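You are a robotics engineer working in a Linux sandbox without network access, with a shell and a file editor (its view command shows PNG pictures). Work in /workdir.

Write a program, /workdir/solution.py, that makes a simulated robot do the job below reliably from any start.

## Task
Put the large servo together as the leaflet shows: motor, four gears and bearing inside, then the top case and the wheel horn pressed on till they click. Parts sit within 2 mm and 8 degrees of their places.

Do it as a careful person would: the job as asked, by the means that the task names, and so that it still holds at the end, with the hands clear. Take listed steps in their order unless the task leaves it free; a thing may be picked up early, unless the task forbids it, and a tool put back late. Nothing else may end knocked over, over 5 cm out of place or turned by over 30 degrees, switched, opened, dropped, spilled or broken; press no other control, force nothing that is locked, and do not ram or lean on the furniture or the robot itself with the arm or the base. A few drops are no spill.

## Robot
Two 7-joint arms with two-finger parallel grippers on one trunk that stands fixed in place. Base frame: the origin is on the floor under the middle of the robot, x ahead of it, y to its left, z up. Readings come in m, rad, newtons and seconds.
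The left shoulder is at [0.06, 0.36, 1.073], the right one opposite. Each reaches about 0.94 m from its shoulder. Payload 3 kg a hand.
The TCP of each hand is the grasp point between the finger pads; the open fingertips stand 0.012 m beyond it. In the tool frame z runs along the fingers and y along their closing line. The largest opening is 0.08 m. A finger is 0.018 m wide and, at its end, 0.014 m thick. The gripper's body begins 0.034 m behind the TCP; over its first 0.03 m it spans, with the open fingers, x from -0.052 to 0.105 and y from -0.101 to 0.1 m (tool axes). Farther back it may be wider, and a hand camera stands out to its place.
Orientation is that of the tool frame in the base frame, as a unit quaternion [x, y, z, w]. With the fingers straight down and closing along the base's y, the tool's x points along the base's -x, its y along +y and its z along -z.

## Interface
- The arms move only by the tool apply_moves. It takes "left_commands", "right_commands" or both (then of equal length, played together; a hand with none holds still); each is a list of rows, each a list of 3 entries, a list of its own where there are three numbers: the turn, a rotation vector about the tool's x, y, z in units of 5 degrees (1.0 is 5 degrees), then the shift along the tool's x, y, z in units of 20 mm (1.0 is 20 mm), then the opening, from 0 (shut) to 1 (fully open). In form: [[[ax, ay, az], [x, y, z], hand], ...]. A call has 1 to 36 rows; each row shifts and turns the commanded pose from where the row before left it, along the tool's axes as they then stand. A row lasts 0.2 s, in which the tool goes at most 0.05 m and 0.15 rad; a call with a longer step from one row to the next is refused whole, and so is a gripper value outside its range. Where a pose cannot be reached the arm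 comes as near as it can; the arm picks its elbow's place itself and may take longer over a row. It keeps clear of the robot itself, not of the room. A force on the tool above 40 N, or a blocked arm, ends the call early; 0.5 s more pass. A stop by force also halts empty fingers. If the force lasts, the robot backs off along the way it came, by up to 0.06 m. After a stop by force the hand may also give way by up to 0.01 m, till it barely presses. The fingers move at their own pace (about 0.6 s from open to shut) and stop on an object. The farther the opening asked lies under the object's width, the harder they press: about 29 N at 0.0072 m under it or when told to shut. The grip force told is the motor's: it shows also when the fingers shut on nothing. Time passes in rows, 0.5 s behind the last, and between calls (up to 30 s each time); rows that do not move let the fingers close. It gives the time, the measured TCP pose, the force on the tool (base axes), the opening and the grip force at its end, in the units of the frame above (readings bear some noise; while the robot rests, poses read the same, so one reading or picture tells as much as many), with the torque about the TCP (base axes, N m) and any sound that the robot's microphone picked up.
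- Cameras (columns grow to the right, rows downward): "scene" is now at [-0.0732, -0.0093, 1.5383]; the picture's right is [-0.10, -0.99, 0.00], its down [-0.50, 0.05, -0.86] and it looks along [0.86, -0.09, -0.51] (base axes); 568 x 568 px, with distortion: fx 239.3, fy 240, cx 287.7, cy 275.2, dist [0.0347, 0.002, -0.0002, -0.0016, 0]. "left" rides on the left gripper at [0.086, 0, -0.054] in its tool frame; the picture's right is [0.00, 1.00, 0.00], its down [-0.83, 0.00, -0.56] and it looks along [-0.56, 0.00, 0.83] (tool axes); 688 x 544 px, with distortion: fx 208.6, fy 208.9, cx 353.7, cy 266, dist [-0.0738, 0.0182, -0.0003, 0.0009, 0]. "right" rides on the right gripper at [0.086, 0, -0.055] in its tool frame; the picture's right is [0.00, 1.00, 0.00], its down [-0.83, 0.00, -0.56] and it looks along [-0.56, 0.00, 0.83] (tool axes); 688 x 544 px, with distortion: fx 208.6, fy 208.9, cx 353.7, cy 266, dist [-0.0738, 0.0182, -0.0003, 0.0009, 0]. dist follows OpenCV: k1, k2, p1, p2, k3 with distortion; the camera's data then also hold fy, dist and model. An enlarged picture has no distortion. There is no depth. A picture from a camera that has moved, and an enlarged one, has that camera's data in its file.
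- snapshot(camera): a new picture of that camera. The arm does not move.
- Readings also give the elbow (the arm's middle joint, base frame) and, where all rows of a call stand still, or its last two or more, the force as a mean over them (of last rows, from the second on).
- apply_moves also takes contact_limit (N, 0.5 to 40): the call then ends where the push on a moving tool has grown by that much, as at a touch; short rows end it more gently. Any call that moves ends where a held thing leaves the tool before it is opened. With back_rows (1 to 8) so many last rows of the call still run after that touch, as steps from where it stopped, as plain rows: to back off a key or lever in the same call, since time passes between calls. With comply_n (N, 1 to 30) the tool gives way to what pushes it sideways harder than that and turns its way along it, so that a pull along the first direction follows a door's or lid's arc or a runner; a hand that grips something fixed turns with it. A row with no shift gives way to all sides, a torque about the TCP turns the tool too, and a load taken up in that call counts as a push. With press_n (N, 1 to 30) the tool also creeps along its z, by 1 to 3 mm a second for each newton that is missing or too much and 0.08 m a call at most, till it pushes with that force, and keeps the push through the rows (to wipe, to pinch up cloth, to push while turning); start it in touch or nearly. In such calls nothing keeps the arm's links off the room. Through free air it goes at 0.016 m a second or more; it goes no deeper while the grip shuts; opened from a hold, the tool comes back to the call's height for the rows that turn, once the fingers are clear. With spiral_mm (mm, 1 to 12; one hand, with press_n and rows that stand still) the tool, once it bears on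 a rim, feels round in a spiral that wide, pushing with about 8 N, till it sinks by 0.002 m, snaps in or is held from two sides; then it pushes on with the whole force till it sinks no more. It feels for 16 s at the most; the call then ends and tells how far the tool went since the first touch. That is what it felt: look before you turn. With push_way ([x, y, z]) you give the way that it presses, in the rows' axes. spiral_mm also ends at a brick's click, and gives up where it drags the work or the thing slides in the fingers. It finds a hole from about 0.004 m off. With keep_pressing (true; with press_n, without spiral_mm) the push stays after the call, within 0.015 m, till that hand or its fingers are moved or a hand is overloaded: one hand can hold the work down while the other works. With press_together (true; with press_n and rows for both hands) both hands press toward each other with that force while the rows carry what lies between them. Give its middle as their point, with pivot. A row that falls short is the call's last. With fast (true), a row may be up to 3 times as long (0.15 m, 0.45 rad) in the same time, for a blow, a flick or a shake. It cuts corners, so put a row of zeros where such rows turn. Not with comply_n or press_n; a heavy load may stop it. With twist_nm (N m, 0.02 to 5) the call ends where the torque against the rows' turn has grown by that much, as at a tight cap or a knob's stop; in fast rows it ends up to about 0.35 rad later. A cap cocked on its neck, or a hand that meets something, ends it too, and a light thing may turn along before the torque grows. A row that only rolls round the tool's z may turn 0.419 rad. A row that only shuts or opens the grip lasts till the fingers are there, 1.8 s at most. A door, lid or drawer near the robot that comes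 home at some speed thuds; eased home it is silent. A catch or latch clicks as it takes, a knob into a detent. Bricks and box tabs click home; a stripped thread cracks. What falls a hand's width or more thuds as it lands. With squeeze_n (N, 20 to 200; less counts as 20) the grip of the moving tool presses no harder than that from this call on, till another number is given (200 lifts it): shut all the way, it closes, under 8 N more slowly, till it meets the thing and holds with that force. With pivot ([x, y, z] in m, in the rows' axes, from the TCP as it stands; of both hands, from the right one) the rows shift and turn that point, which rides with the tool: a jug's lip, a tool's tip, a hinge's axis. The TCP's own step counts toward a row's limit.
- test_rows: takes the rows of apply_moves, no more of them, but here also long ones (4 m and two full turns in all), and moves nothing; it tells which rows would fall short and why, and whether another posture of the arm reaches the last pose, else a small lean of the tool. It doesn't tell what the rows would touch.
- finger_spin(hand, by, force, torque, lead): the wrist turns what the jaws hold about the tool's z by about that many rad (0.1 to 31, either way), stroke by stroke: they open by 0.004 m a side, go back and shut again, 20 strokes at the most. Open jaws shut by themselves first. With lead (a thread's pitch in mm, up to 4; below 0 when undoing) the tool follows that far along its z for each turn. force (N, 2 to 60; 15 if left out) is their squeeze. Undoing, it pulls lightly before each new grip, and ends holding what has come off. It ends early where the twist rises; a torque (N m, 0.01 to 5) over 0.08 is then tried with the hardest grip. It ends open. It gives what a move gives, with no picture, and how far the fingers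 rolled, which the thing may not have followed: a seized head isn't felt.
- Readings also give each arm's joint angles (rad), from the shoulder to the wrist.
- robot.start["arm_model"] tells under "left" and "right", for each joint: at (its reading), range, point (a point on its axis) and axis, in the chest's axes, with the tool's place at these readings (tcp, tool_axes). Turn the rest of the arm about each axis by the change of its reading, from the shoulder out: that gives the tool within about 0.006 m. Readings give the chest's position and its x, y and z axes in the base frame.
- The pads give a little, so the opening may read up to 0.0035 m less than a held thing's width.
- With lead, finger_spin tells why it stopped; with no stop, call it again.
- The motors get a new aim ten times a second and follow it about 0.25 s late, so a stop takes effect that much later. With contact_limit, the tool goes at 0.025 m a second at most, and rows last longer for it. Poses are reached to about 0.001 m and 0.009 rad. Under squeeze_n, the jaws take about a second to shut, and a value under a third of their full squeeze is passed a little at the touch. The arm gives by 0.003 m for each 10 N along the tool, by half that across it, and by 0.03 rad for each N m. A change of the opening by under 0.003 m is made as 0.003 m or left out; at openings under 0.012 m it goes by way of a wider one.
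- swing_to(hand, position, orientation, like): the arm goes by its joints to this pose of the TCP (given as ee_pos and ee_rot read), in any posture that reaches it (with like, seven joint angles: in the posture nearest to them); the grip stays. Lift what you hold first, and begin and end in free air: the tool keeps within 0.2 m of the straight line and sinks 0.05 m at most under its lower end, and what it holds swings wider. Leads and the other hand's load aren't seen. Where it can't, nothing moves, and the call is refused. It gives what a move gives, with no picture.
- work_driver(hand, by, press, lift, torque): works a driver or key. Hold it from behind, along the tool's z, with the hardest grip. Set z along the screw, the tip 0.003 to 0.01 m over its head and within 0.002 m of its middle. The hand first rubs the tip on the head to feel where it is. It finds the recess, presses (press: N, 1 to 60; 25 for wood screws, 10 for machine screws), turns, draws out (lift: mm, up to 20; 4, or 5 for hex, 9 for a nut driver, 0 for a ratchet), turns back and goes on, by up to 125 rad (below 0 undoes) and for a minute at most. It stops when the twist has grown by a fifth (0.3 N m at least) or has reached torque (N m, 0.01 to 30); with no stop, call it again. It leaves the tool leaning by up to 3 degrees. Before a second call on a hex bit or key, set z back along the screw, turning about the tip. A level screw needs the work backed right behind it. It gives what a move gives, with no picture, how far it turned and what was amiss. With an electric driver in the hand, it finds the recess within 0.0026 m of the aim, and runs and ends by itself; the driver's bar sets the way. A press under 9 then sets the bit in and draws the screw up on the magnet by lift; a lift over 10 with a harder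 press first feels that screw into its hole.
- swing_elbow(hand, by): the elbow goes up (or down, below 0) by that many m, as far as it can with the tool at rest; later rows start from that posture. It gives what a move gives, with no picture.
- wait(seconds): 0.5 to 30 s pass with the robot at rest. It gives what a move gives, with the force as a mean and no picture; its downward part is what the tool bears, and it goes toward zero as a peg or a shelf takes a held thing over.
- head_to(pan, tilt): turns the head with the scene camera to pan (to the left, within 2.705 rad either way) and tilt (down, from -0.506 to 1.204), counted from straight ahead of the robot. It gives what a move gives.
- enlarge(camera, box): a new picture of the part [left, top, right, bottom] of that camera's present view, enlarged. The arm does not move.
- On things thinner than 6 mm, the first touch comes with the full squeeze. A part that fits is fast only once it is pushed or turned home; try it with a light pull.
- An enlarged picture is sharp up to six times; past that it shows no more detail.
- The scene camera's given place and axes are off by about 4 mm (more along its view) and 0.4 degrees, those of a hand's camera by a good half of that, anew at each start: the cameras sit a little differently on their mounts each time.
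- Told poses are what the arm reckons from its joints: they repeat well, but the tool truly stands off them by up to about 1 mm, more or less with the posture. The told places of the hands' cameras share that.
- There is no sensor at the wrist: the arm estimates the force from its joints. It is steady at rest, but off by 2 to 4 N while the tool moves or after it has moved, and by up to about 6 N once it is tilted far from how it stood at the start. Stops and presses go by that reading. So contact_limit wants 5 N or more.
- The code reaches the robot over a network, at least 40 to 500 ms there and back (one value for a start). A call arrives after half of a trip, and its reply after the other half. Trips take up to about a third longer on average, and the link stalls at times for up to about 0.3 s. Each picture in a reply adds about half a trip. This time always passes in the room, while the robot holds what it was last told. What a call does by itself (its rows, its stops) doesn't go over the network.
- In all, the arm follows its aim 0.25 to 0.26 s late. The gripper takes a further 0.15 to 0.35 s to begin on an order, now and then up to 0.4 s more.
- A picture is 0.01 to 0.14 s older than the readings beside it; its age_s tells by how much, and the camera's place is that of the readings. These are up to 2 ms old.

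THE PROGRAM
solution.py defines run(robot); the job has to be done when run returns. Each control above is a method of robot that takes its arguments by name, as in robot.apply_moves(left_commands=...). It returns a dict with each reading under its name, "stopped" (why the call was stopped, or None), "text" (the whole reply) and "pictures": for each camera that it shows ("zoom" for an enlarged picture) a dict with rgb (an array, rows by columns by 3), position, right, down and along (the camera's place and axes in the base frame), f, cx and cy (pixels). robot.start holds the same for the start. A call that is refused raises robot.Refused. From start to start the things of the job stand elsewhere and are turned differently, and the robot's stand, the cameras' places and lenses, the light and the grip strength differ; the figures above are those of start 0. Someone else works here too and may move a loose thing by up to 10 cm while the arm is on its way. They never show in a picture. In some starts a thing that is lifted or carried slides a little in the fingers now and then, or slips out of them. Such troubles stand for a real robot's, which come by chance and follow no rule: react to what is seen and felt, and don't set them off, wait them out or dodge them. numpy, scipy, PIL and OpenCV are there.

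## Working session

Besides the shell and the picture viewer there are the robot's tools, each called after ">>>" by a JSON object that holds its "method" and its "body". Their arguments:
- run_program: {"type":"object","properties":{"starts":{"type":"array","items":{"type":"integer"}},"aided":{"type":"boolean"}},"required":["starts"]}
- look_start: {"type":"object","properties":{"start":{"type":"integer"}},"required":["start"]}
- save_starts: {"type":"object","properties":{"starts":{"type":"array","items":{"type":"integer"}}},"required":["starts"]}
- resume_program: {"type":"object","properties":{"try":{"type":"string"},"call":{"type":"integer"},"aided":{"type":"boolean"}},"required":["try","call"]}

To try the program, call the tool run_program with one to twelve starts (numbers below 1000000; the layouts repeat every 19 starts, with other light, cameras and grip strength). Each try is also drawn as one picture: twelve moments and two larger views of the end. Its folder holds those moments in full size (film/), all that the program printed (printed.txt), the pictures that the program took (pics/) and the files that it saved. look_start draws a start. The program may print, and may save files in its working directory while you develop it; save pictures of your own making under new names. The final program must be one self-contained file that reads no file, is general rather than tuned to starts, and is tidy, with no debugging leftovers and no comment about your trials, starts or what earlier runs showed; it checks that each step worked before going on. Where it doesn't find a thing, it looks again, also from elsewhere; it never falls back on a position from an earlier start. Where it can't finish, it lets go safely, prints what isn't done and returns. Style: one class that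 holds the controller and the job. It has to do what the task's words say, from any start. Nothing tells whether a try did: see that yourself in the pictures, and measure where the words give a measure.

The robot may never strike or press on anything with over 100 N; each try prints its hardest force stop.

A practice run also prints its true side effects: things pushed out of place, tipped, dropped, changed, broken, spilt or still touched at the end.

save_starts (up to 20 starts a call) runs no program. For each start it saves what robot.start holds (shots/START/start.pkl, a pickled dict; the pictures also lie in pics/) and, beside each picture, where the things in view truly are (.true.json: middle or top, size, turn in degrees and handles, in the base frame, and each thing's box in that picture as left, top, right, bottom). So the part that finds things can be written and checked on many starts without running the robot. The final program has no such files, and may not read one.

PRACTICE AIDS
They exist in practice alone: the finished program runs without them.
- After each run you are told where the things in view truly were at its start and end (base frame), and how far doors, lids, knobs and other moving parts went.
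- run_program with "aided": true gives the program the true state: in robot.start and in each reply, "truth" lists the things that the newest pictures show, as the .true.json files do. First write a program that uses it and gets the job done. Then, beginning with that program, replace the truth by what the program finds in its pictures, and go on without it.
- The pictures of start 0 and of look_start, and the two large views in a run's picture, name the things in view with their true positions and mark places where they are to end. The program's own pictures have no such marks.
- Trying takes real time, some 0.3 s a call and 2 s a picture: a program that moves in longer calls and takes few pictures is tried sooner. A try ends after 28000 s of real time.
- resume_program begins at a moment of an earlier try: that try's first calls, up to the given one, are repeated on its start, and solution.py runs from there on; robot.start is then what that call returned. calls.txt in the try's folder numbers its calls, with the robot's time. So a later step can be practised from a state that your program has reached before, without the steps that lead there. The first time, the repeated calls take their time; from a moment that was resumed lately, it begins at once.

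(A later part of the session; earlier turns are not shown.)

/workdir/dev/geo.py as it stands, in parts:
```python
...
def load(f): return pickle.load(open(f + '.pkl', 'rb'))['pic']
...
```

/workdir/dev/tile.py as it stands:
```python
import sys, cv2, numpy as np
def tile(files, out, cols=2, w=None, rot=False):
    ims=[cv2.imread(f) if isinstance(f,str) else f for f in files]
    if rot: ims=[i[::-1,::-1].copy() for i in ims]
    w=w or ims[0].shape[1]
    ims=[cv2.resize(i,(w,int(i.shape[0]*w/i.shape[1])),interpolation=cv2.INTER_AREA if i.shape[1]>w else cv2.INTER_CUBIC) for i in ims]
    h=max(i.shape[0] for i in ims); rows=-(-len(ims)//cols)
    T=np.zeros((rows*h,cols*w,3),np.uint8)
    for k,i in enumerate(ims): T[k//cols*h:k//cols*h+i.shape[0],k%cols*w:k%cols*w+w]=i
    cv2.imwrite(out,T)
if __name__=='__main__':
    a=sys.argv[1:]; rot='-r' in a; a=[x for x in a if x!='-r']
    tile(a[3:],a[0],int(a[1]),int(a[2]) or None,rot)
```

>>> {"method": "run_program", "body": {"starts": [0]}}

```text
start 0: the program ran to its end; ended at 195 s after 200 calls; force stops 0; side effects: none; picture: runs/009_start0/film.png
truly, at the start (base frame, m): servo motor middle [0.647, 0.082, 0.767], turned 14.0 degrees; nylon gear middle [0.815, 0.175, 0.766], turned -90.0 degrees; brass gear middle [0.705, 0.09, 0.766], turned -90.0 degrees; alloy gear middle [0.815, 0.085, 0.767], turned -90.0 degrees; output gear middle [0.705, 0.18, 0.774], turned -90.0 degrees; ball bearing middle [0.705, -0.155, 0.764], turned -90.0 degrees; servo top case middle [0.637, -0.309, 0.77], turned -89.0 degrees; wheel horn middle [0.699, -0.273, 0.759], turned 45.0 degrees; canopy polish bottle middle [0.715, 0.32, 0.789], turned -90.0 degrees; gear grease jar middle [0.64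, 0.32, 0.769], turned -90.0 degrees; bearing oil bottle middle [0.79, 0.32, 0.78], turned -90.0 degrees; red towel middle [0.73, 0.487, 0.763], its own corners [[0.682, 0.47, 0.745], [0.672, 0.405, 0.746], [0.792, 0.502, 0.745], [0.777, 0.589, 0.752]], 21% lying open; servo building board middle [0.755, -0.04, 0.754], turned -90.0 degrees; lower servo case middle [0.775, -0.04, 0.783], turned -90.0 degrees; caddy middle [0.745, 0.485, 0.756], turned -90.0 degrees; folded teal t-shirt middle [0.688, -0.485, 0.771], turned -89.0 degrees
truly, at the end (base frame, m): servo motor middle [0.776, -0.019, 0.775], turned -26.0 degrees; nylon gear middle [0.776, -0.036, 0.791], turned -131.0 degrees; brass gear middle [0.776, -0.057, 0.797], turned -156.0 degrees; alloy gear middle [0.776, -0.036, 0.803], turned -131.0 degrees; output gear middle [0.776, -0.057, 0.817], turned -154.0 degrees; ball bearing middle [0.776, -0.057, 0.814], turned -39.0 degrees; servo top case middle [0.776, -0.04, 0.804], turned -90.0 degrees; wheel horn middle [0.776, -0.057, 0.83], turned 71.0 degrees; lower servo case middle [0.776, -0.04, 0.783], turned -90.0 degrees; servo building board middle [0.755, -0.04, 0.754], turned -90.0 degrees; gear grease jar middle [0.64, 0.32, 0.769], turned -90.0 degrees; servo leaflet middle [1.039, -0.03, 0.873], turned -92.0 degrees; canopy polish bottle middle [0.715, 0.32, 0.789], turned -90.0 degrees; red towel middle [0.73, 0.487, 0.763], its own corners [[0.682, 0.47, 0.745], [0.672, 0.405, 0.746], [0.792, 0.502, 0.745], [0.777, 0.589, 0.752]], 21% lying open; bearing oil bottle middle [0.79, 0.32, 0.78], turned -90.0 degrees; caddy middle [0.745, 0.485, 0.756], turned -90.0 degrees
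 o 0.0418 29.2
r [774.9 -41.2 816.6] e [-0.1  0.   6.6] [-0.   0.1  0.3] F [-6.9, -0.9, 11.8] o 0.0418 28.6 heard: snap
r [774.9 -41.2 816.6] e [-0.1  0.   7.6] [-0.   0.1  0.3] F [-6.3, -0.5, 13.0] o 0.0418 29.2
r [774.9 -41.2 816.6] e [-0.1  0.   8.6] [-0.   0.1  0.3] F [-7.0, -0.9, 14.5] o 0.0418 29.1
r [774.9 -41.1 816.5] e [-0.1  0.1  9.5] [-0.   0.1  0.3] F [-7.7, -1.1, 16.3] o 0.0418 28.8
r [774.9 -41.1 816.5] e [-0.1  0.1 10.5] [-0.   0.1  0.3] F [-8.5, -1.4, 17.9] o 0.0418 29.3
r [775.  -41.  816.5] e [ 0.   0.2 11.5] [-0.   0.1  0.3] F [-9.3, -1.7, 19.6] o 0.0418 28.8
r [775.  -41.  816.5] e [ 0.   0.2 12.5] [-0.   0.1  0.3] F [-9.9, -1.9, 21.3] o 0.0418 29.2
r [774.8 -41.  816.6] e [-0.2  0.   0.1] [ 0.  -0.   0.2] F [-1.4, 1.0, 1.3] o 0.0418 29.4
== horn
r [ 697.5 -272.4  768.8] e [-0.8  0.8 -0.4] [0.  0.2 0.2] F [0.5, -1.0, -0.7] o 0.0536 0.2
r [ 697.4 -272.5  768.9] e [-0.9  0.7 -0.3] [0.  0.2 0.2] F [0.5, -1.0, -0.8] o 0.0328 29.6
r [774.4 -56.7 841. ] e [-0.1  0.7  3.8] [-0.2  0.   0. ] F [-0.1, 1.2, -1.3] o 0.0328 28.9 stopped in row 5 (right hand): the force on the tool changed by as much as was asked; the commanded pose now l
r [774.3 -56.7 840.9] e [-0.1  0.   0.9] [0. 0. 0.] F [0.0, 1.6, 0.4] o 0.0328 29.4
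r [774.4 -56.7 840.8] e [0.  0.  1.8] [0. 0. 0.] F [-0.1, 1.3, 2.0] o 0.0328 29.4
r [774.4 -56.7 840.8] e [0.  0.  2.8] [0. 0. 0.] F [-0.8, 1.2, 3.5] o 0.0328 28.4
r [774.5 -56.7 840.7] e [0.1 0.  3.7] [-0.1 -0.1  0. ] F [-1.3, 1.0, 5.0] o 0.0328 29.1
r [774.6 -56.7 840.7] e [0.2 0.  4.7] [-0.1 -0.1  0. ] F [-2.0, 0.6, 6.6] o 0.0328 28.2
r [774.7 -56.7 840.6] e [0.3 0.  5.6] [-0.1 -0.1  0. ] F [-2.6, 0.3, 8.1] o 0.0328 28.9
r [774.8 -56.7 840.6] e [0.4 0.  6.6] [ 0.  -0.1 -0. ] F [-3.3, 0.1, 9.5] o 0.0328 28.9
r [774.9 -56.7 840.5] e [0.5 0.  7.5] [ 0.  -0.1 -0. ] F [-3.9, -0.1, 11.0] o 0.0328 29.2
r [774.9 -56.6 840.6] e [0.5 0.1 8.6] [ 0.1 -0.2 -0. ] F [-4.6, -0.4, 12.5] o 0.0328 29.5
r [774.9 -56.5 839.6] e [0.5 0.2 8.6] [-0.  -0.3  0. ] F [-5.2, -0.5, 12.8] o 0.0328 28.7 heard: snap
r [775.  -56.3 839.6] e [0.6 0.4 9.6] [-0.  -0.3  0. ] F [-5.0, -0.4, 13.9] o 0.0328 29.5
r [775.2 -56.1 839.5] e [ 0.8  0.6 10.5] [ 0.1 -0.3 -0. ] F [-5.3, -0.4, 15.3] o 0.0328 29.4
r [775.3 -56.  839.5] e [ 0.9  0.7 11.5] [ 0.  -0.5 -0. ] F [-5.4, 0.5, 16.7] o 0.0328 28.4
r [775.5 -55.8 839.6] e [ 1.1  0.9 12.6] [ 0.  -0.5 -0. ] F [-5.8, 0.5, 18.1] o 0.0328 29.2
r [775.6 -55.7 839.9] e [0.1 0.1 0.3] [-0.1  0.1  0. ] F [-1.5, 1.4, 1.2] o 0.0328 28.8
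```

```bash
cd /workdir/runs/009_start0; head -32 printed.txt | cut -c1-130; python3 ../../dev/tile.py /tmp/b.png 4 460 -r {motor,nylon,brass,alloy,output,bearing,top,horn}_done.png {motor,bearing,top,horn}_above.png
```

```text
== motor
l [646.4  82.5 783. ] e [ 0.   0.1 -0.2] [-0.   0.1  0. ] F [-1.2, 0.0, 3.1] o 0.0382 0.1
l [646.3  82.5 783.3] e [-0.1  0.1  0.1] [-0.   0.1  0. ] F [-1.1, -0.1, 3.3] o 0.0166 29.1
l [775.1 -18.5 806.5] e [ 0.3 -0.7  0.3] [-0.3  0.1 -0.2] F [-0.9, -1.9, 0.2] o 0.0166 28.7
== nylon
l [814.6 175.1 778.7] e [ 0.2 -0.2 -0.2] [-0.3 -0.   0.1] F [-0.5, -0.1, 1.1] o 0.0306 0.0
l [814.6 175.1 779.1] e [ 0.2 -0.2  0.2] [-0.3 -0.   0.1] F [-0.3, -0.3, 1.9] o 0.0083 28.7
l [775.6 -35.9 805.3] e [ 0.8 -0.6  2.4] [-0.2 -0.3 -0.2] F [-1.0, -2.4, 5.5] o 0.0083 29.4
== brass
l [705.2  90.  778.7] e [ 0.9 -0.1 -0.2] [0.  0.1 0.1] F [-2.2, 0.3, -0.2] o 0.0331 0.1
l [705.1  89.3 779.3] e [ 0.8 -0.8  0.4] [0.  0.  0.2] F [-0.1, 0.7, 2.7] o 0.0104 28.8
l [775.7 -57.2 810.1] e [ 0.9 -0.9  2.2] [-0.  -0.1  0.2] F [-1.3, -1.2, 3.5] o 0.0104 28.9
== alloy
l [815.3  84.9 778.7] e [ 0.9 -0.5 -0.2] [-0.  -0.1  0.3] F [-1.9, -1.4, 1.7] o 0.0328 0.0
l [815.1  85.2 779.6] e [ 0.7 -0.2  0.7] [-0.  -0.1  0.3] F [-0.9, -2.2, 1.5] o 0.0104 29.2
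l [775.9 -36.5 816.7] e [ 1.1 -1.2  2.8] [-0.3 -0.1  0.2] F [-0.7, 0.4, 6.0] o 0.0104 29.8
== output
l [705.8 179.4 788.3] e [ 1.5 -0.7  0.1] [ 0.1 -0.   0.1] F [-1.1, 0.4, 1.5] o 0.0284 0.1
l [705.8 179.6 788.3] e [ 1.5 -0.5  0.1] [ 0.1 -0.   0.1] F [-0.9, 0.9, 1.4] o 0.0072 29.1
l [775.6 -57.7 831.2] e [ 0.8 -1.4  2. ] [-0.   0.3  0. ] F [-4.5, 1.6, 4.9] o 0.0072 28.9
== bearing
r [ 704.  -154.7  775. ] e [-0.3  0.5 -0.2] [ 0.1  0.1 -0.3] F [1.0, 0.3, -0.7] o 0.0356 0.1
r [ 704.  -154.8  774.9] e [-0.3  0.4 -0.3] [ 0.1  0.1 -0.3] F [1.0, 0.3, -0.9] o 0.0144 29.7
r [774.6 -57.  825.4] e [-0.2  0.7  2.2] [-0.1 -0.1  0.1] F [-0.9, 1.2, 2.2] o 0.0144 29.3
== top
r [ 637.  -309.7  783.1] e [-0.  -0.   0.9] [-0.   0.1 -0.1] F [-0.8, -0.2, -0.8] o 0.0616 0.0
r [ 636.8 -309.7  782.9] e [-0.2 -0.   0.7] [-0.   0.3 -0.1] F [-0.9, -0.1, -0.7] o 0.0418 29.0
r [775.  -41.2 818. ] e [ 0.  -0.5  3.8] [-0.  -0.1 -0.2] F [-0.7, 0.7, -1.4] o 0.0418 29.2 stopped in row 17 (right hand): the fo
r [775.1 -41.2 817.9] e [0.1 0.  0.9] [-0.1  0.1  0.1] F [-0.8, 0.9, 0.7] o 0.0418 28.5
r [775.1 -41.3 817.8] e [ 0.1 -0.1  1.8] [-0.1  0.1  0.1] F [-1.4, 0.8, 2.5] o 0.0418 28.9
r [775.2 -41.3 817.8] e [ 0.2 -0.1  2.8] [-0.1  0.1  0.1] F [-2.2, 0.5, 4.2] o 0.0418 28.9
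r [775.2 -41.3 817.7] e [ 0.2 -0.1  3.7] [0.  0.  0.1] F [-3.0, 0.3, 5.9] o 0.0418 28.5
```

View /tmp/b.png

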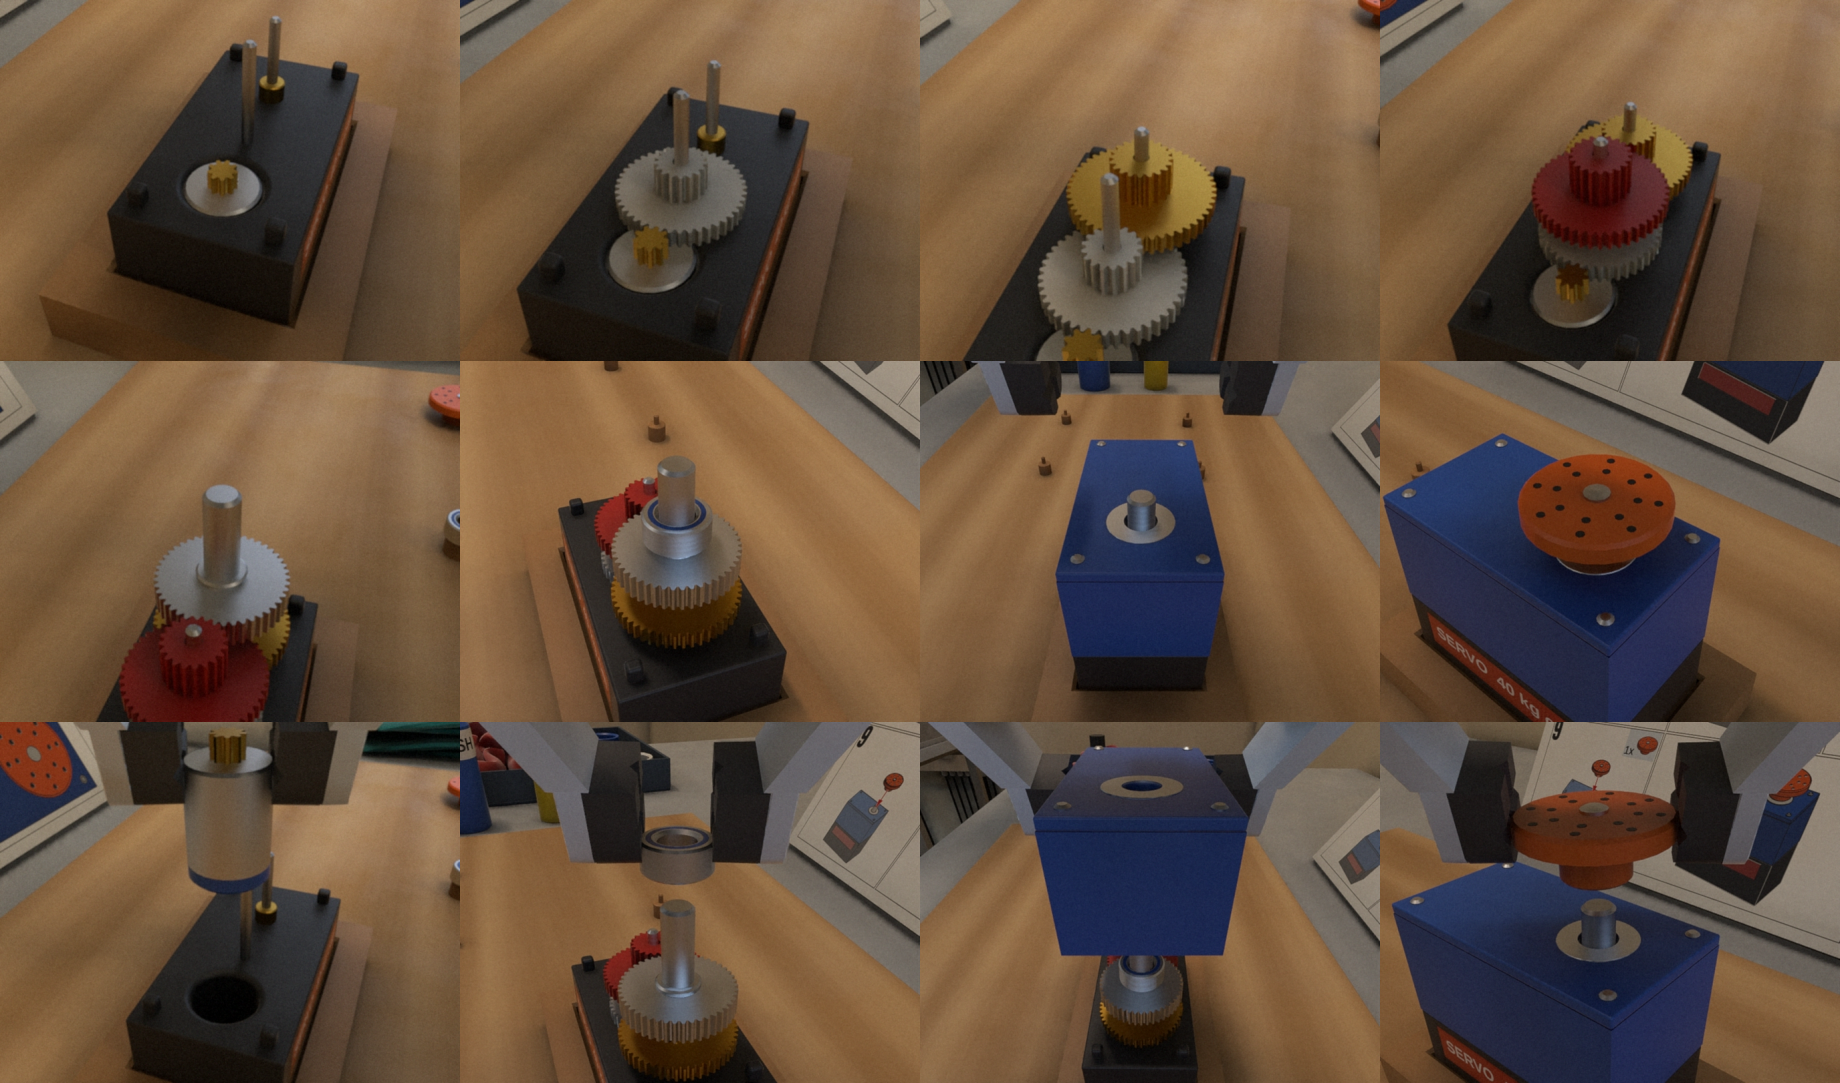

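```bash
cd /workdir; cat > dev/core1.py <<'E'
import itertools
from types import SimpleNamespace as Record

import cv2
import numpy as np
from scipy.spatial.transform import Rotation

UP = np.array([0.0, 0.0, 1.0])
ARMS = ("left", "right")
SIDE = {"left": 1, "right": -1}
BOARD_Z = -34.0

PARTS = {
    "motor": Record(seat=(21.5, -26), solids=[(0, 0, 9, 0, 25), (0, 0, 3.6, 25, 30)], width=18, tip=17, entry=0, let_go=15, period=0),
    "nylon gear": Record(seat=(4, 0), solids=[(0, 0, 14.2, 0, 4), (0, 0, 5.8, 4, 11)], width=10, tip=4.7, entry=28, let_go=0, period=0),
    "brass gear": Record(seat=(-17, 5), solids=[(0, 0, 16, 0, 4), (0, 0, 6.7, 4, 12)], width=12, tip=4.7, entry=24, let_go=0, period=0),
    "alloy gear": Record(seat=(4, 11), solids=[(0, 0, 15.2, 0, 4), (0, 0, 6.7, 4, 13)], width=12, tip=4.7, entry=28, let_go=0, period=0),
    "output gear": Record(seat=(-17, 17), solids=[(0, 0, 15.2, 0, 6), (0, 0, 4, 6, 28)], width=8, tip=12, entry=24, let_go=0, period=0),
    "bearing": Record(seat=(-17, 24), solids=[(0, 0, 7.8, 0, 7)], width=15.5, tip=0.5, entry=45, let_go=0, period=0),
    "top case": Record(seat=(0, 0), solids=[(21, 38, 0, 0, 35)], width=42, tip=16, entry=5, let_go=0, period=360),
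    "horn": Record(seat=(-17, 37), solids=[(0, 0, 7.5, 0, 8), (0, 0, 17, 8, 13)], width=34, tip=3, entry=45, let_go=0, period=45),
}
CASE_SOLIDS = [((0, 0), (21, 38, 0, -34, 0)), ((0, 0), (31, 48, 0, -34, -18)), ((0, 4), (0, 0, 1.5, 0, 28)), ((0, -17), (0, 0, 1.5, 0, 24))] + \
    [((x, y), (1.5, 1.5, 0, 0, 5)) for x in (-15, 15) for y in (-33, 33)]


def frame(position=(0, 0, 0), yaw=0.0, rotation=None):
    pose = np.eye(4)
    pose[:3, :3] = (Rotation.from_euler("z", yaw, degrees=True) if rotation is None else rotation).as_matrix()
    pose[:3, 3] = position
    return pose


def place_points(pose, points):
    return np.asarray(points, float) @ pose[:3, :3].T + pose[:3, 3]


def yaw_of(pose):
    return np.degrees(np.arctan2(pose[1, 0] - pose[0, 1], pose[0, 0] + pose[1, 1]))


def wrap(angle, period=360.0):
    return (angle + period / 2) % period - period / 2


def tool_frame(stance):
    """A stance is (x, y, z, yaw, pitch); a negative pitch lowers the camera side."""
    return frame(stance[:3], rotation=Rotation.from_euler("ZY", [stance[3], 180 + stance[4]], degrees=True))


def box_points(xs, ys, zs, step):
    axes = [np.linspace(a, b, int(abs(b - a) / step) + 2) for a, b in (xs, ys, zs)]
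    grid = np.array(list(itertools.product(*axes)))
    return grid[(grid[:, 2] == zs[1]) | np.isin(grid[:, 0], xs)]


def hand_points(opening):
    half = opening / 2
    finger = np.vstack([box_points((-9, 9), (half, half + 14), (-6, 12), 4),
                        box_points((-10, 10), (half + 8, half + 27), (-36, -8), 7)])
    return np.vstack([finger, finger * [1, -1, 1], box_points((-24, 24), (-101, 101), (-60, -35), 14),
                      box_points((-52, -24), (-35, 35), (-75, -36), 14), box_points((68, 102), (-20, 20), (-70, -43), 14)])


def solid_distance(points, pose, solid):
    a, b, r, low, high = solid
    local = (points - pose[:3, 3]) @ pose[:3, :3]
    dx, dy = abs(local[..., 0]) - a, abs(local[..., 1]) - b
    flat = np.hypot(np.maximum(dx, 0), np.maximum(dy, 0)) + np.minimum(np.maximum(dx, dy), 0) - r
    tall = np.maximum(low - local[..., 2], local[..., 2] - high)
    return np.hypot(np.maximum(flat, 0), np.maximum(tall, 0)) + np.minimum(np.maximum(flat, tall), 0)


class ServoBuilder:
    def __init__(self, robot):
        self.robot = robot
        self.reading = robot.start
        self.stance = {arm: self.measured_stance(arm, 0.0) for arm in ARMS}
        self.aim = {arm: self.tool(arm) for arm in ARMS}
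        self.opening = {arm: 80.0 for arm in ARMS}
        chest = np.array(robot.start["chest position"])
        self.shoulder = {arm: 1000 * (chest + robot.start["arm_model"][arm]["point"][0]) for arm in ARMS}
        self.case = None
        self.loose = {}
        self.fitted = []
        self.heard = ""

    def tool(self, arm):
        return frame(1000 * np.array(self.reading[arm + "_ee_pos"]), rotation=Rotation.from_quat(self.reading[arm + "_ee_rot"]))

    def measured_stance(self, arm, yaw_near):
        pose = self.tool(arm)
        yaw = np.degrees(np.arctan2(-pose[0, 1], pose[1, 1]))
        return np.r_[pose[:3, 3], yaw_near + wrap(yaw - yaw_near), np.degrees(np.arcsin(pose[2, 0]))]

    def rows(self, arm, stances, step, turn):
        rows, pose, last = [], self.aim[arm], self.stance[arm]
        for goal in stances:
            count = int(max(np.linalg.norm(goal[:3] - last[:3]) / step, np.linalg.norm(goal[3:] - last[3:]) / turn)) + 1
            for share in np.arange(1, count + 1) / count:
                following = tool_frame(last + (goal - last) * share)
                delta = np.linalg.inv(pose) @ following
                rows.append([(Rotation.from_matrix(delta[:3, :3]).as_rotvec(degrees=True) / 5).tolist(), (delta[:3, 3] / 20).tolist(), self.opening[arm] / 80])
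                pose = following
            last = goal
        return rows

    def move(self, arm, *stances, step=35.0, turn=7.0, rest=0, **options):
        rows = self.rows(arm, stances, step, turn) + [[[0, 0, 0], [0, 0, 0], self.opening[arm] / 80]] * rest
        for first in range(0, len(rows), 36):
            self.reading = self.robot.apply_moves(**{arm + "_commands": rows[first:first + 36]}, **options)
            self.heard += " ".join(line for line in self.reading["text"].splitlines() if line.startswith("heard"))
            if self.reading["stopped"] or "out of reach" in self.reading["text"]:
                self.stance[arm], self.aim[arm] = self.measured_stance(arm, self.yaw_from_joints(arm)), self.tool(arm)
                return False
        if stances:
            self.stance[arm], self.aim[arm] = np.array(stances[-1]), tool_frame(stances[-1])
        return True

    def azimuth(self, arm, point):
        return np.degrees(np.arctan2(point[1] - self.shoulder[arm][1], point[0] - self.shoulder[arm][0]))

    def yaw_from_joints(self, arm):
        return self.azimuth(arm, self.tool(arm)[:3, 3]) + SIDE[arm] * np.degrees(self.reading[arm + "_joint angles"][6])

    def grip(self, arm, opening):
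        self.opening[arm] = float(np.clip(opening, 0, 80))
        self.move(arm, rest=3)
        return 1000 * self.reading[arm + "_opening"]

    def raised(self, stance, by):
        return stance + [0, 0, by, 0, 0]

    def travel(self, arm, goal, height, **options):
        here, top = self.stance[arm].copy(), goal.copy()
        here[2], top[2] = max(here[2], height), max(goal[2], height)
        return self.move(arm, here, top, goal, **options)

    def park(self, arm):
        goal = np.r_[self.shoulder[arm] + [420, 40 * SIDE[arm], -30], 0, 0]
        if np.linalg.norm(self.stance[arm] - goal) > 10:
            self.travel(arm, goal, 940)

    def seat(self, name):
        along, height = PARTS[name].seat
        return self.case @ frame((0, along, height))

    def obstacles(self, without=None):
        solids = [(self.case @ frame((*at, 0)), solid) for at, solid in CASE_SOLIDS]
        poses = {**self.loose, **{name: self.seat(name) for name in self.fitted}}
        return solids + [(pose, solid) for name, pose in poses.items() if name != without for solid in PARTS[name].solids]

    def stretch(self, arm, stance):
        """Distance from shoulder to wrist."""
        pose = tool_frame(stance)
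        reach = pose[:3, 3] - self.shoulder[arm]
        along = reach @ pose[:3, 2]
        return np.hypot(np.sqrt(reach @ reach - along ** 2) - 88, along - 207)

    def grasp_stance(self, name, pose, yaw, pitch):
        lean = np.radians(pitch)
        stance = np.r_[pose[:3, 3], yaw, pitch]
        stance[:2] -= 3 * tool_frame(stance)[:2, 2]
        stance[2] += PARTS[name].tip + 12 * np.cos(lean) + 9 * abs(np.sin(lean))
        return stance

    def stance_cost(self, arm, stance, points, solids):
        twist = SIDE[arm] * (stance[3] - self.azimuth(arm, stance))
        stretch = max(self.stretch(arm, stance), self.stretch(arm, self.raised(stance, 60)))
        if stretch > 712 or not -195 < twist < 100:
            return np.inf
        points = place_points(tool_frame(stance), points)
        points = points[points[:, 2] < self.case[2, 3] + 70]
        gap = min(solid_distance(points, pose, solid).min() for pose, solid in solids)
        local = place_points(np.linalg.inv(self.case), points)
        if gap < 1.5 or local[:, 2].min() < BOARD_Z + 1:
            return np.inf
        overhang = max(0, abs(local[:, 1]).max() - 310)
        return max(0, stretch - 690) * 0.5 + max(0, 6 - gap) * 2 + overhang * 0.08 + abs(twist) * 0.02

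    def plan(self, name, source, target, drop=0.0):
        part, solids, best = PARTS[name], self.obstacles(name), None
        opened, loosened = hand_points(part.width + 16), hand_points(part.width + 6)
        turn = yaw_of(target) - yaw_of(source)
        if part.period == 360:
            yaws = yaw_of(source) + np.arange(-450, 451, 180)
        else:
            yaws = np.arange(-225, 226, 15 if part.period else 10.0)
        for arm, pitch in itertools.product(ARMS, (-8, -14, -20, -27, -34, 20, 28, 36, 44)):
            lean_cost = abs(pitch) * 0.2 + 5 * (pitch > 0)
            if best and lean_cost > best.cost:
                continue
            picks = [self.grasp_stance(name, source, yaw, pitch) for yaw in yaws]
            pick_costs = np.array([self.stance_cost(arm, stance, opened, solids) for stance in picks])
            if not np.isfinite(pick_costs).any():
                continue
            puts = [self.grasp_stance(name, target, yaw + turn * bool(part.period), pitch) for yaw in yaws]
            put_costs = np.array([self.stance_cost(arm, self.raised(stance, drop), loosened, solids) for stance in puts])
            costs = lean_cost + pick_costs[:, None] + put_costs + 0.01 * abs(yaws[:, None] - yaws - turn * bool(part.period))
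            if part.period:
                costs[abs(wrap(yaws[:, None] - yaws, part.period)) > 1] = np.inf
            i, j = np.unravel_index(costs.argmin(), costs.shape)
            if costs[i, j] < (best.cost if best else np.inf):
                best = Record(cost=costs[i, j], arm=arm, pick=picks[i], put=puts[j])
        return best

    def plan_by_way_of_board(self, name):
        source, part = self.loose[name], PARTS[name]
        solids = self.obstacles(name)
        spots = [place_points(self.case, (x, y, BOARD_Z)) for x in range(-130, 61, 30) for y in range(-240, 241, 40)]
        spots = [spot for spot in spots if min(solid_distance(spot + 12 * UP, pose, solid) for pose, solid in solids) > part.width + 15]
        spots.sort(key=lambda spot: np.linalg.norm(spot - source[:3, 3]) + np.linalg.norm(spot - self.case[:3, 3]) + spot[0])
        for spot in spots[:25]:
            for yaw in (-45, 0, -90) if part.period == 360 else (yaw_of(source),):
                target = frame(spot, yaw_of(self.case) + yaw)
                onward = self.plan(name, target, self.seat(name), part.let_go)
                plan = onward and onward.cost < 18 and self.plan(name, source, target)
                if plan:
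                    return plan, target
        return None, None
E
cat > dev/aided1.py <<'E'

import pickle, time
TRUE = {'motor': 'servo motor', 'bearing': 'ball bearing', 'top case': 'servo top case', 'horn': 'wheel horn'}
class Aided(ServoBuilder):
    n = 0
    def truth(self, cam='scene'):
        r = self.robot.snapshot(camera=cam)
        t = r['truth']; t = t['things'] if isinstance(t, dict) else t
        return {x['name']: x for x in t}
    def pose_of(self, t):
        return frame([t['centre'][0] * 1000, t['centre'][1] * 1000, t['foot_top_z'][0] * 1000], t['yaw'] + 90)
    def update(self, T):
        for n in PARTS:
            if n not in self.fitted and TRUE.get(n, n) in T:
                p = self.pose_of(T[TRUE.get(n, n)])
                if n in self.loose and np.linalg.norm(p[:2, 3] - self.loose[n][:2, 3]) > 3: print('  MOVED', n, self.loose[n][:3, 3].round(), p[:3, 3].round(), T[TRUE.get(n, n)]['tilt'], self.reading['t'])
                self.loose[n] = p
    def shot(self, arm, tag, point, size):
        pose = self.tool(arm); eye = place_points(pose, (86, 0, -54))
        d = (point - eye) @ pose[:3, :3]; x, y, z = d[1], -0.83 * d[0] - 0.56 * d[2], -0.56 * d[0] + 0.83 * d[2]
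        u, v, h = 353.7 + 208 * x / z, 266 + 208 * y / z, max(45, 208 * size / z)
        r = self.robot.enlarge(camera=arm, box=[int(u - h), int(v - h), int(u + h), int(v + h)])
        t = r['truth']; t = t['things'] if isinstance(t, dict) else t
        T = {x['name']: x for x in t}
        self.n += 1
        pickle.dump(dict(pic=r['pictures']['zoom'], tool=pose, arm=arm, opening=self.reading[arm + '_opening'] * 1000, truth=T, fitted=list(self.fitted), case=self.case, loose=self.loose), open(f'{self.n:03d}_{tag}.pkl', 'wb'))
        return T
    def inhand(self, arm, name, T, tag):
        t = T.get(TRUE.get(name, name))
        if t is None: print('  ', tag, 'unseen'); return None
        c = place_points(np.linalg.inv(self.tool(arm)), np.array(t['centre']) * 1000)
        self.log.append(f"{tag} {c.round(1)} tilt {t['tilt']} o {self.reading[arm + '_opening'] * 1000:.1f}")
        return c
    def shift(self, name, plan, target, final):
        arm, part = plan.arm, PARTS[name]; self.log = []
        size = 50 if name == 'top case' else 25; key = name.split()[0]
        self.park(ARMS[arm == 'left'])
        self.opening[arm] = part.width + 16
        src = self.loose[name]
        if not self.travel(arm, self.raised(plan.pick, 45), 880): print('  travel', self.reading['text'].splitlines()[0][:200])
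        for h in (45, 15, 0):
            ok = self.move(arm, self.raised(plan.pick, h), contact_limit=8) if h < 45 else True
            if not ok: print('  down', self.reading['text'].splitlines()[0][:200])
            T = self.shot(arm, f'{key}_pre{h}', src[:3, 3] + 12 * UP, size); self.update(T)
            if np.linalg.norm(self.loose[name][:2, 3] - src[:2, 3]) > 3 or TRUE.get(name, name) not in T:
                print('  gone at', h); self.move(arm, self.raised(plan.pick, 60)); return False
        self.grip(arm, 0)
        hold = np.linalg.inv(self.tool(arm)) @ src
        P = lambda: (self.tool(arm) @ hold)[:3, 3]
        c0 = self.inhand(arm, name, self.shot(arm, f'{key}_grip', P() + 12 * UP, size), 'grip')
        top = max(pose[2, 3] + s[4] for pose, s in self.obstacles(name))
        lift = top + 10 - src[2, 3]
        def lost(w):
            print('  LOST', w, self.reading['t'], self.reading['stopped'], self.heard, self.log, self.tool(arm)[:3, 3].round()); self.move(arm, self.raised(self.stance[arm], 40)); self.robot.wait(seconds=2)
            T = self.truth(arm); print('    ', T.get(TRUE.get(name, name))); return False
        if not self.move(arm, self.raised(plan.pick, lift), step=20): return lost('lift')
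        self.inhand(arm, name, self.shot(arm, f'{key}_lift', P() + 12 * UP, size), 'lift')
        above = self.raised(plan.put, top + 10 - target[2, 3])
        if not self.move(arm, above, step=30): return lost('carry')
        c1 = self.inhand(arm, name, self.shot(arm, f'{key}_above', P() + 12 * UP, size), 'above')
        put = plan.put.copy()
        if c0 is not None and c1 is not None and np.linalg.norm(c1 - c0) > 1.6:
            print('  SLID', self.log); put[:3] -= self.tool(arm)[:3, :3] @ (c1 - c0)
        if final:
            T = self.shot(arm, f'{key}_case', self.case[:3, 3] + 10 * UP, 50)
            if 'lower servo case' in T: put[:2] += np.array(T['lower servo case']['centre'][:2]) * 1000 - self.case[:2, 3]
        self.heard = ''
        drop = part.let_go * final
        self.move(arm, self.raised(put, drop - 2), step=3, contact_limit=10)
        left = self.tool(arm)[2, 3] - put[2] - drop
        if final and name in ('top case', 'horn'):
            for i in range(8):
                self.move(arm, self.raised(self.stance[arm], -2.5), rest=1)
                if 'snap' in self.heard: break
            self.move(arm, self.measured_stance(arm, self.stance[arm][3]))
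        if abs(left) > 2 or (final and name in ('top case', 'horn')): print(f'  short by {left:.1f}', self.heard, self.log if abs(left) > 2.5 else '')
        self.grip(arm, part.width + 6)
        self.move(arm, self.raised(self.stance[arm], 45 + 10 * (name == 'top case')), step=10)
        if final: self.fitted.append(name); self.loose.pop(name)
        self.shot(arm, f'{key}_done', (self.case[:3, 3] + 15 * UP) if final else target[:3, 3], 50)
        return True
    def run(self):
        self.stance = self.stance
        for arm in ARMS:
            self.park(ARMS[arm == 'left'])
            self.travel(arm, np.array([700, 100 * SIDE[arm], 1000, 0, 0.]), 1000)
            for o in (30, 80):
                self.grip(arm, o); self.shot(arm, f'fingers{o}', self.tool(arm)[:3, 3], 40 if o == 80 else 24)
            T = self.truth(arm)
            if 'lower servo case' in T: self.case = frame(np.r_[np.array(T['lower servo case']['centre'][:2]) * 1000, 786])
            self.update(T)
            for y in (-200, 0, 200): self.shot(arm, 'survey', np.array([740, y, 760.]), 160)
        for name in PARTS:
            for attempt in range(4):
                t0 = time.process_time()
                plan, target, final = self.plan(name, self.loose[name], self.seat(name), PARTS[name].let_go), self.seat(name), True
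                if plan is None or plan.cost > 25:
                    p2, t2 = self.plan_by_way_of_board(name)
                    if p2: plan, target, final = p2, t2, False
                if plan is None: print('no plan', name); return
                if name in ('motor', 'top case') or not final: print(name, plan.arm, f'{plan.cost:.0f}', plan.pick[3:].round(), plan.put[3].round(), final, f'{time.process_time() - t0:.1f}s')
                if self.shift(name, plan, target, final) and final: break
                self.park(plan.arm); self.update(self.truth())
            else: print('gave up', name); return
        for arm in ARMS: self.park(arm)

def run(robot):
    Aided(robot).run()
E
cat dev/core1.py dev/aided1.py > solution.py
```

```text
(no output)
```

>>> {"method": "run_program", "body": {"starts": [1,2], "aided": true}}

```text
start 1: the program ran to its end; ended at 256 s after 194 calls; force stops 0; side effects: none; picture: runs/010_start1/film.png
truly, at the start (base frame, m): servo motor middle [0.87, 0.022, 0.767], turned 62.0 degrees; nylon gear middle [0.815, 0.225, 0.766], turned -90.0 degrees; brass gear middle [0.705, 0.14, 0.766], turned -90.0 degrees; alloy gear middle [0.815, 0.135, 0.767], turned -90.0 degrees; output gear middle [0.705, 0.23, 0.774], turned -90.0 degrees; ball bearing middle [0.705, -0.105, 0.764], turned -90.0 degrees; servo top case middle [0.619, -0.183, 0.77], turned 80.0 degrees; wheel horn middle [0.708, -0.263, 0.759], turned 92.0 degrees; gear grease jar middle [0.64, 0.37, 0.769], turned -90.0 degrees; lower servo case middle [0.775, 0.01, 0.783], turned -90.0 degrees; servo building board middle [0.755, 0.01, 0.754], turned -90.0 degrees; canopy polish bottle middle [0.715, 0.37, 0.789], turned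 -90.0 degrees; folded teal t-shirt middle [0.688, -0.435, 0.771], turned -89.0 degrees
truly, at the end (base frame, m): servo motor middle [0.775, 0.032, 0.775], turned 11.0 degrees; nylon gear middle [0.775, 0.015, 0.791], turned -109.0 degrees; brass gear middle [0.775, -0.006, 0.797], turned -51.0 degrees; alloy gear middle [0.775, 0.015, 0.803], turned -154.0 degrees; output gear middle [0.775, -0.006, 0.817], turned -105.0 degrees; ball bearing middle [0.775, -0.006, 0.814], turned -67.0 degrees; servo top case middle [0.775, 0.011, 0.804], turned -90.0 degrees; wheel horn middle [0.78, -0.005, 0.833], turned 175.0 degrees; gear grease jar middle [0.64, 0.37, 0.769], turned -90.0 degrees; folded teal t-shirt middle [0.688, -0.435, 0.771], turned -89.0 degrees; canopy polish bottle middle [0.715, 0.37, 0.789], turned -90.0 degrees; folded teal t-shirt middle [0.697, -0.442, 0.75], turned -91.0 degrees; red towel middle [0.73, 0.537, 0.763], its own corners [[0.682, 0.52, 0.745], [0.672, 0.455, 0.746], [0.792, 0.552, 0.745], [0.777, 0.639, 0.752]], 21% lying open; bearing oil bottle middle [0.79, 0.37, 0.78], turned -90.0 degrees; caddy middle [0.745, 0.535, 0.756], turned -90.0 degrees
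motor left 21 [-35. -34.] -85.0 True 0.1s
  SLID ['grip [-0.3 -0.6 11.5] tilt 0 o 7.1', 'lift [ 0.6  0.6 11.5] tilt 0 o 7.1', 'above [-0.2  0.4 13.2] tilt 0 o 7.0']
top case left 7 [-100.   -8.] 45.0 False 0.1s
  MOVED top case [ 619. -183.  752.] [ 645. -149.  752.] 0 193.1
top case right 7 [ 45. -20.] 90.0 True 0.0s
  short by 1.2 heard: snap 
  short by 7.3  ['grip [-0.1  0.2  8.8] tilt 1 o 32.6', 'lift [-0.8 -0.3  8.6] tilt 1 o 32.6', 'above [-0.5  0.4  8.9] tilt 1 o 32.6']

start 2: the program ran to its end; ended at 208 s after 163 calls; force stops 0; side effects: none; picture: runs/010_start2/film.png
truly, at the start (base frame, m): servo motor middle [0.659, -0.153, 0.767], turned 147.0 degrees; nylon gear middle [0.815, 0.175, 0.766], turned -90.0 degrees; brass gear middle [0.705, 0.09, 0.766], turned -90.0 degrees; alloy gear middle [0.815, 0.085, 0.767], turned -90.0 degrees; output gear middle [0.705, 0.18, 0.774], turned -90.0 degrees; ball bearing middle [0.705, -0.155, 0.764], turned -90.0 degrees; servo top case middle [0.868, -0.248, 0.77], turned -123.0 degrees; wheel horn middle [0.673, -0.267, 0.759], turned -132.0 degrees; gear grease jar middle [0.64, 0.32, 0.769], turned -90.0 degrees; canopy polish bottle middle [0.715, 0.32, 0.789], turned -90.0 degrees; lower servo case middle [0.775, -0.04, 0.783], turned -90.0 degrees; servo building board middle [0.755, -0.04, 0.754], turned -90.0 degrees; folded teal t-shirt middle [0.688, -0.485, 0.771], turned -89.0 degrees
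truly, at the end (base frame, m): servo motor middle [0.776, -0.019, 0.775], turned -153.0 degrees; nylon gear middle [0.776, -0.037, 0.791], turned -100.0 degrees; brass gear middle [0.776, -0.057, 0.797], turned -39.0 degrees; alloy gear middle [0.776, -0.037, 0.803], turned -142.0 degrees; output gear middle [0.776, -0.058, 0.817], turned -100.0 degrees; ball bearing middle [0.776, -0.058, 0.814], turned -69.0 degrees; servo top case middle [0.776, -0.041, 0.804], turned -90.0 degrees; wheel horn middle [0.656, -0.283, 0.762], turned -127.0 degrees; gear grease jar middle [0.64, 0.32, 0.769], turned -90.0 degrees; folded teal t-shirt middle [0.688, -0.485, 0.771], turned -89.0 degrees; canopy polish bottle middle [0.715, 0.32, 0.789], turned -90.0 degrees; folded teal t-shirt middle [0.697, -0.492, 0.75], turned -91.0 degrees; red towel middle [0.73, 0.487, 0.763], its own corners [[0.682, 0.47, 0.745], [0.672, 0.405, 0.746], [0.792, 0.502, 0.745], [0.777, 0.589, 0.752]], 21% lying open; caddy middle [0.745, 0.485, 0.756], turned -90.0 degrees; bearing oil bottle middle [0.79, 0.32, 0.78], turned -90.0 degrees
motor right 6 [ 25. -20.] 85.0 True 0.3s
  short by -3.5  ['grip [ 3.9  0.3 15.6] tilt 0 o 16.9', 'lift [ 4.1  0.1 15.4] tilt 0 o 16.9', 'above [ 3.6  0.7 15.9] tilt 0 o 16.9']
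  short by 2.3  
top case right 9 [ 57. -27.] 90.0 True 0.0s
  short by 1.9 heard: snap 
  LOST lift 200.6 stopped in row 5 (right hand): the held thing left the tool; the commanded pose is now the measured one heard: snap ['grip [0.4 0.8 9.1] tilt 0 o 32.6'] [ 673. -268.  856.]
     {'name': 'wheel horn', 'centre': [0.656, -0.283, 0.762], 'size': [0.034, 0.034, 0.014], 'yaw': -127.0, 'tilt': 43, 'foot_top_z': [0.742, 0.782]}
  MOVED horn [ 673. -267.  752.] [ 656. -283.  742.] 43 207.6
no plan horn
```

```bash
cd /workdir; cat > dev/show.py <<'E'
import sys,pickle,glob; sys.path.insert(0,'/workdir/dev')
from tile import tile
import cv2,numpy as np
a=sys.argv[1:]; ims=[]
for f in a[2:]:
    d=pickle.load(open(f,'rb')); im=d['pic']['rgb'][::-1,::-1,::-1].copy()
    cv2.putText(im,f.split('/')[-2][4:]+' '+f.split('/')[-1][:-4],(5,30),0,1,(0,255,0),2); ims.append(im)
tile(ims,'/tmp/a.png',int(a[0]),int(a[1]))
E
python3 dev/show.py 4 420 runs/010_start1/*horn_{pre0,grip,above,case,done}.pkl runs/010_start2/*horn_{pre0,grip}.pkl runs/010_start1/*motor_pre0.pkl; ls runs/010_start2/film
```

```text
00_0s.png
01_19s.png
02_30s.png
03_53s.png
04_72s.png
05_82s.png
06_104s.png
07_119s.png
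08_144s.png
09_171s.png
10_193s.png
11_208s.png
```

View /tmp/a.png

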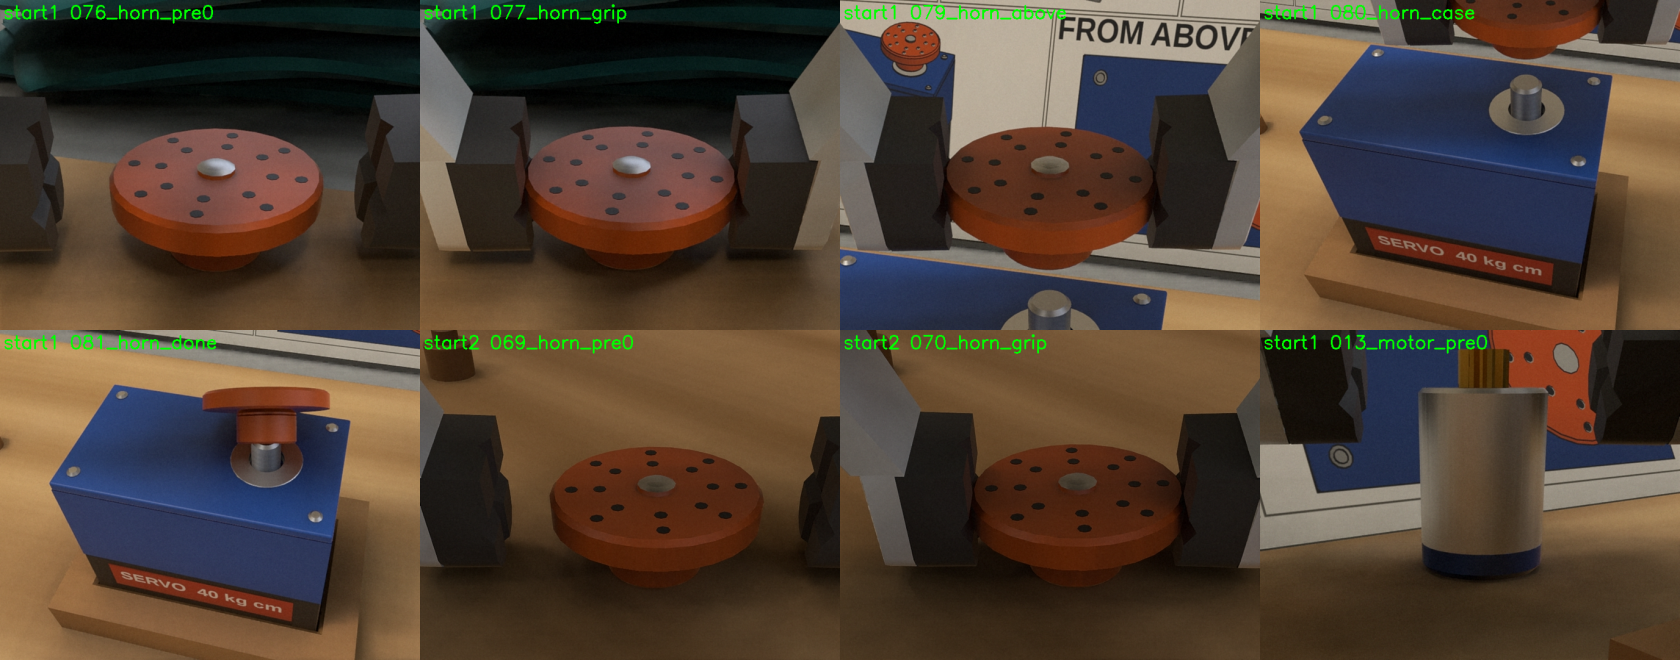

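```bash
cd /workdir; cat >> dev/core1.py <<'E'

    def carry_path(self, arm, name, hold, goal, margin=10.0):
        """Stances from here to over the goal, rising as soon as something on the way asks for it."""
        here, solids = self.stance[arm], self.obstacles(name)
        load = np.vstack([box_points((-a - r, a + r), (-b - r, b + r), (high, low), 8) for a, b, r, low, high in PARTS[name].solids])
        points = np.vstack([hand_points(PARTS[name].width), place_points(hold, load)])
        count = int(max(np.linalg.norm(goal[:2] - here[:2]) / 15, np.linalg.norm(goal[3:] - here[3:]) / 5)) + 2
        path = np.linspace(here, goal, count)
        path[:, 2] = here[2]
        rise = np.full(count, 12.0)
        for index, stance in enumerate(path):
            world = place_points(tool_frame(stance), points)
            rise[index] = max(rise[index], self.case[2, 3] + BOARD_Z + margin - world[:, 2].min())
            for pose, (a, b, r, low, high) in solids:
                near = solid_distance(world, pose, (a, b, r, -500, 500)) < margin
                if near.any():
                    rise[index] = max(rise[index], pose[2, 3] + high + margin - world[near, 2].min())
        path[:, 2] += np.maximum.accumulate(np.r_[rise[1:], rise[-1]])
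        path[-1, 2] = max(path[-1, 2], goal[2])
        return path
E
python3 - <<'E'
s=open('/workdir/dev/aided1.py').read()
a=s.index("        for h in (45, 15, 0):"); b=s.index("        put = plan.put.copy()")
s=s[:a]+'''        for h in (15, 0):
            ok = self.move(arm, self.raised(plan.pick, h), contact_limit=8) if h < 15 else self.move(arm, self.raised(plan.pick, h))
            if not ok: print('  down', self.reading['text'].splitlines()[0][:200])
        T = self.shot(arm, f'{key}_pre0', src[:3, 3] + 12 * UP, size); self.update(T)
        if np.linalg.norm(self.loose[name][:2, 3] - src[:2, 3]) > 3 or TRUE.get(name, name) not in T:
            print('  gone', name, self.reading['t']); self.move(arm, self.raised(plan.pick, 60)); return False
        self.grip(arm, 0); t0 = self.reading['t']
        hold = np.linalg.inv(self.tool(arm)) @ src
        P = lambda: (self.tool(arm) @ hold)[:3, 3]
        c0 = self.inhand(arm, name, T, 'grip')
        def lost(w):
            print('  LOST', name, round(self.reading['t'] - t0, 1), self.reading['stopped'][:60], self.heard, 'part at', P().round(), 'from', src[:3, 3].round()); self.move(arm, self.raised(self.stance[arm], 40)); self.robot.wait(seconds=2)
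            T = self.truth(arm); t = T.get(TRUE.get(name, name)); print('    ', t and (t['centre'], t['tilt'])); raise SystemExit
        self.heard = ''
        if not self.move(arm, *self.carry_path(arm, name, hold, plan.put), step=20): return lost('carry')
        c1 = self.inhand(arm, name, self.shot(arm, f'{key}_above', P() + 12 * UP, size), 'above')
'''+s[b:]
s=s.replace("""            T = self.shot(arm, f'{key}_case', self.case[:3, 3] + 10 * UP, 50)
            if 'lower servo case' in T: put[:2] += np.array(T['lower servo case']['centre'][:2]) * 1000 - self.case[:2, 3]""","            pass")
s=s.replace("""        self.shot(arm, f'{key}_done', (self.case[:3, 3] + 15 * UP) if final else target[:3, 3], 50)\n""","")
s=s.replace("""        left = self.tool""","""        if 'left the tool' in str(self.reading['stopped']): lost('down')
        left = self.tool""")
s=s.replace("if final and name in ('top case', 'horn'):\n            for","if final and name in ('top case', 'horn') and left < 3.5:\n            for")
s=s.replace("if name in ('motor', 'top case') or not final: print","if not final: print").replace("if abs(left) > 2 or (final and name in ('top case', 'horn')): print(f'  short by {left:.1f}', self.heard, self.log if abs(left) > 2.5 else '')","if left > 2.5 or (final and name in ('top case', 'horn') and 'snap' not in self.heard): print(f'  {name} short by {left:.1f}', self.heard)")
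s=s.replace("print('  SLID', self.log)","print('  SLID', name, self.log)").replace("> 1.6:","> 2.2:")
s=s.replace("    Aided(robot).run()","    try: Aided(robot).run()\n    except SystemExit: pass")
open('/workdir/dev/aided1.py','w').write(s)
E
cat dev/core1.py dev/aided1.py > solution.py
```

```text
(no output)
```

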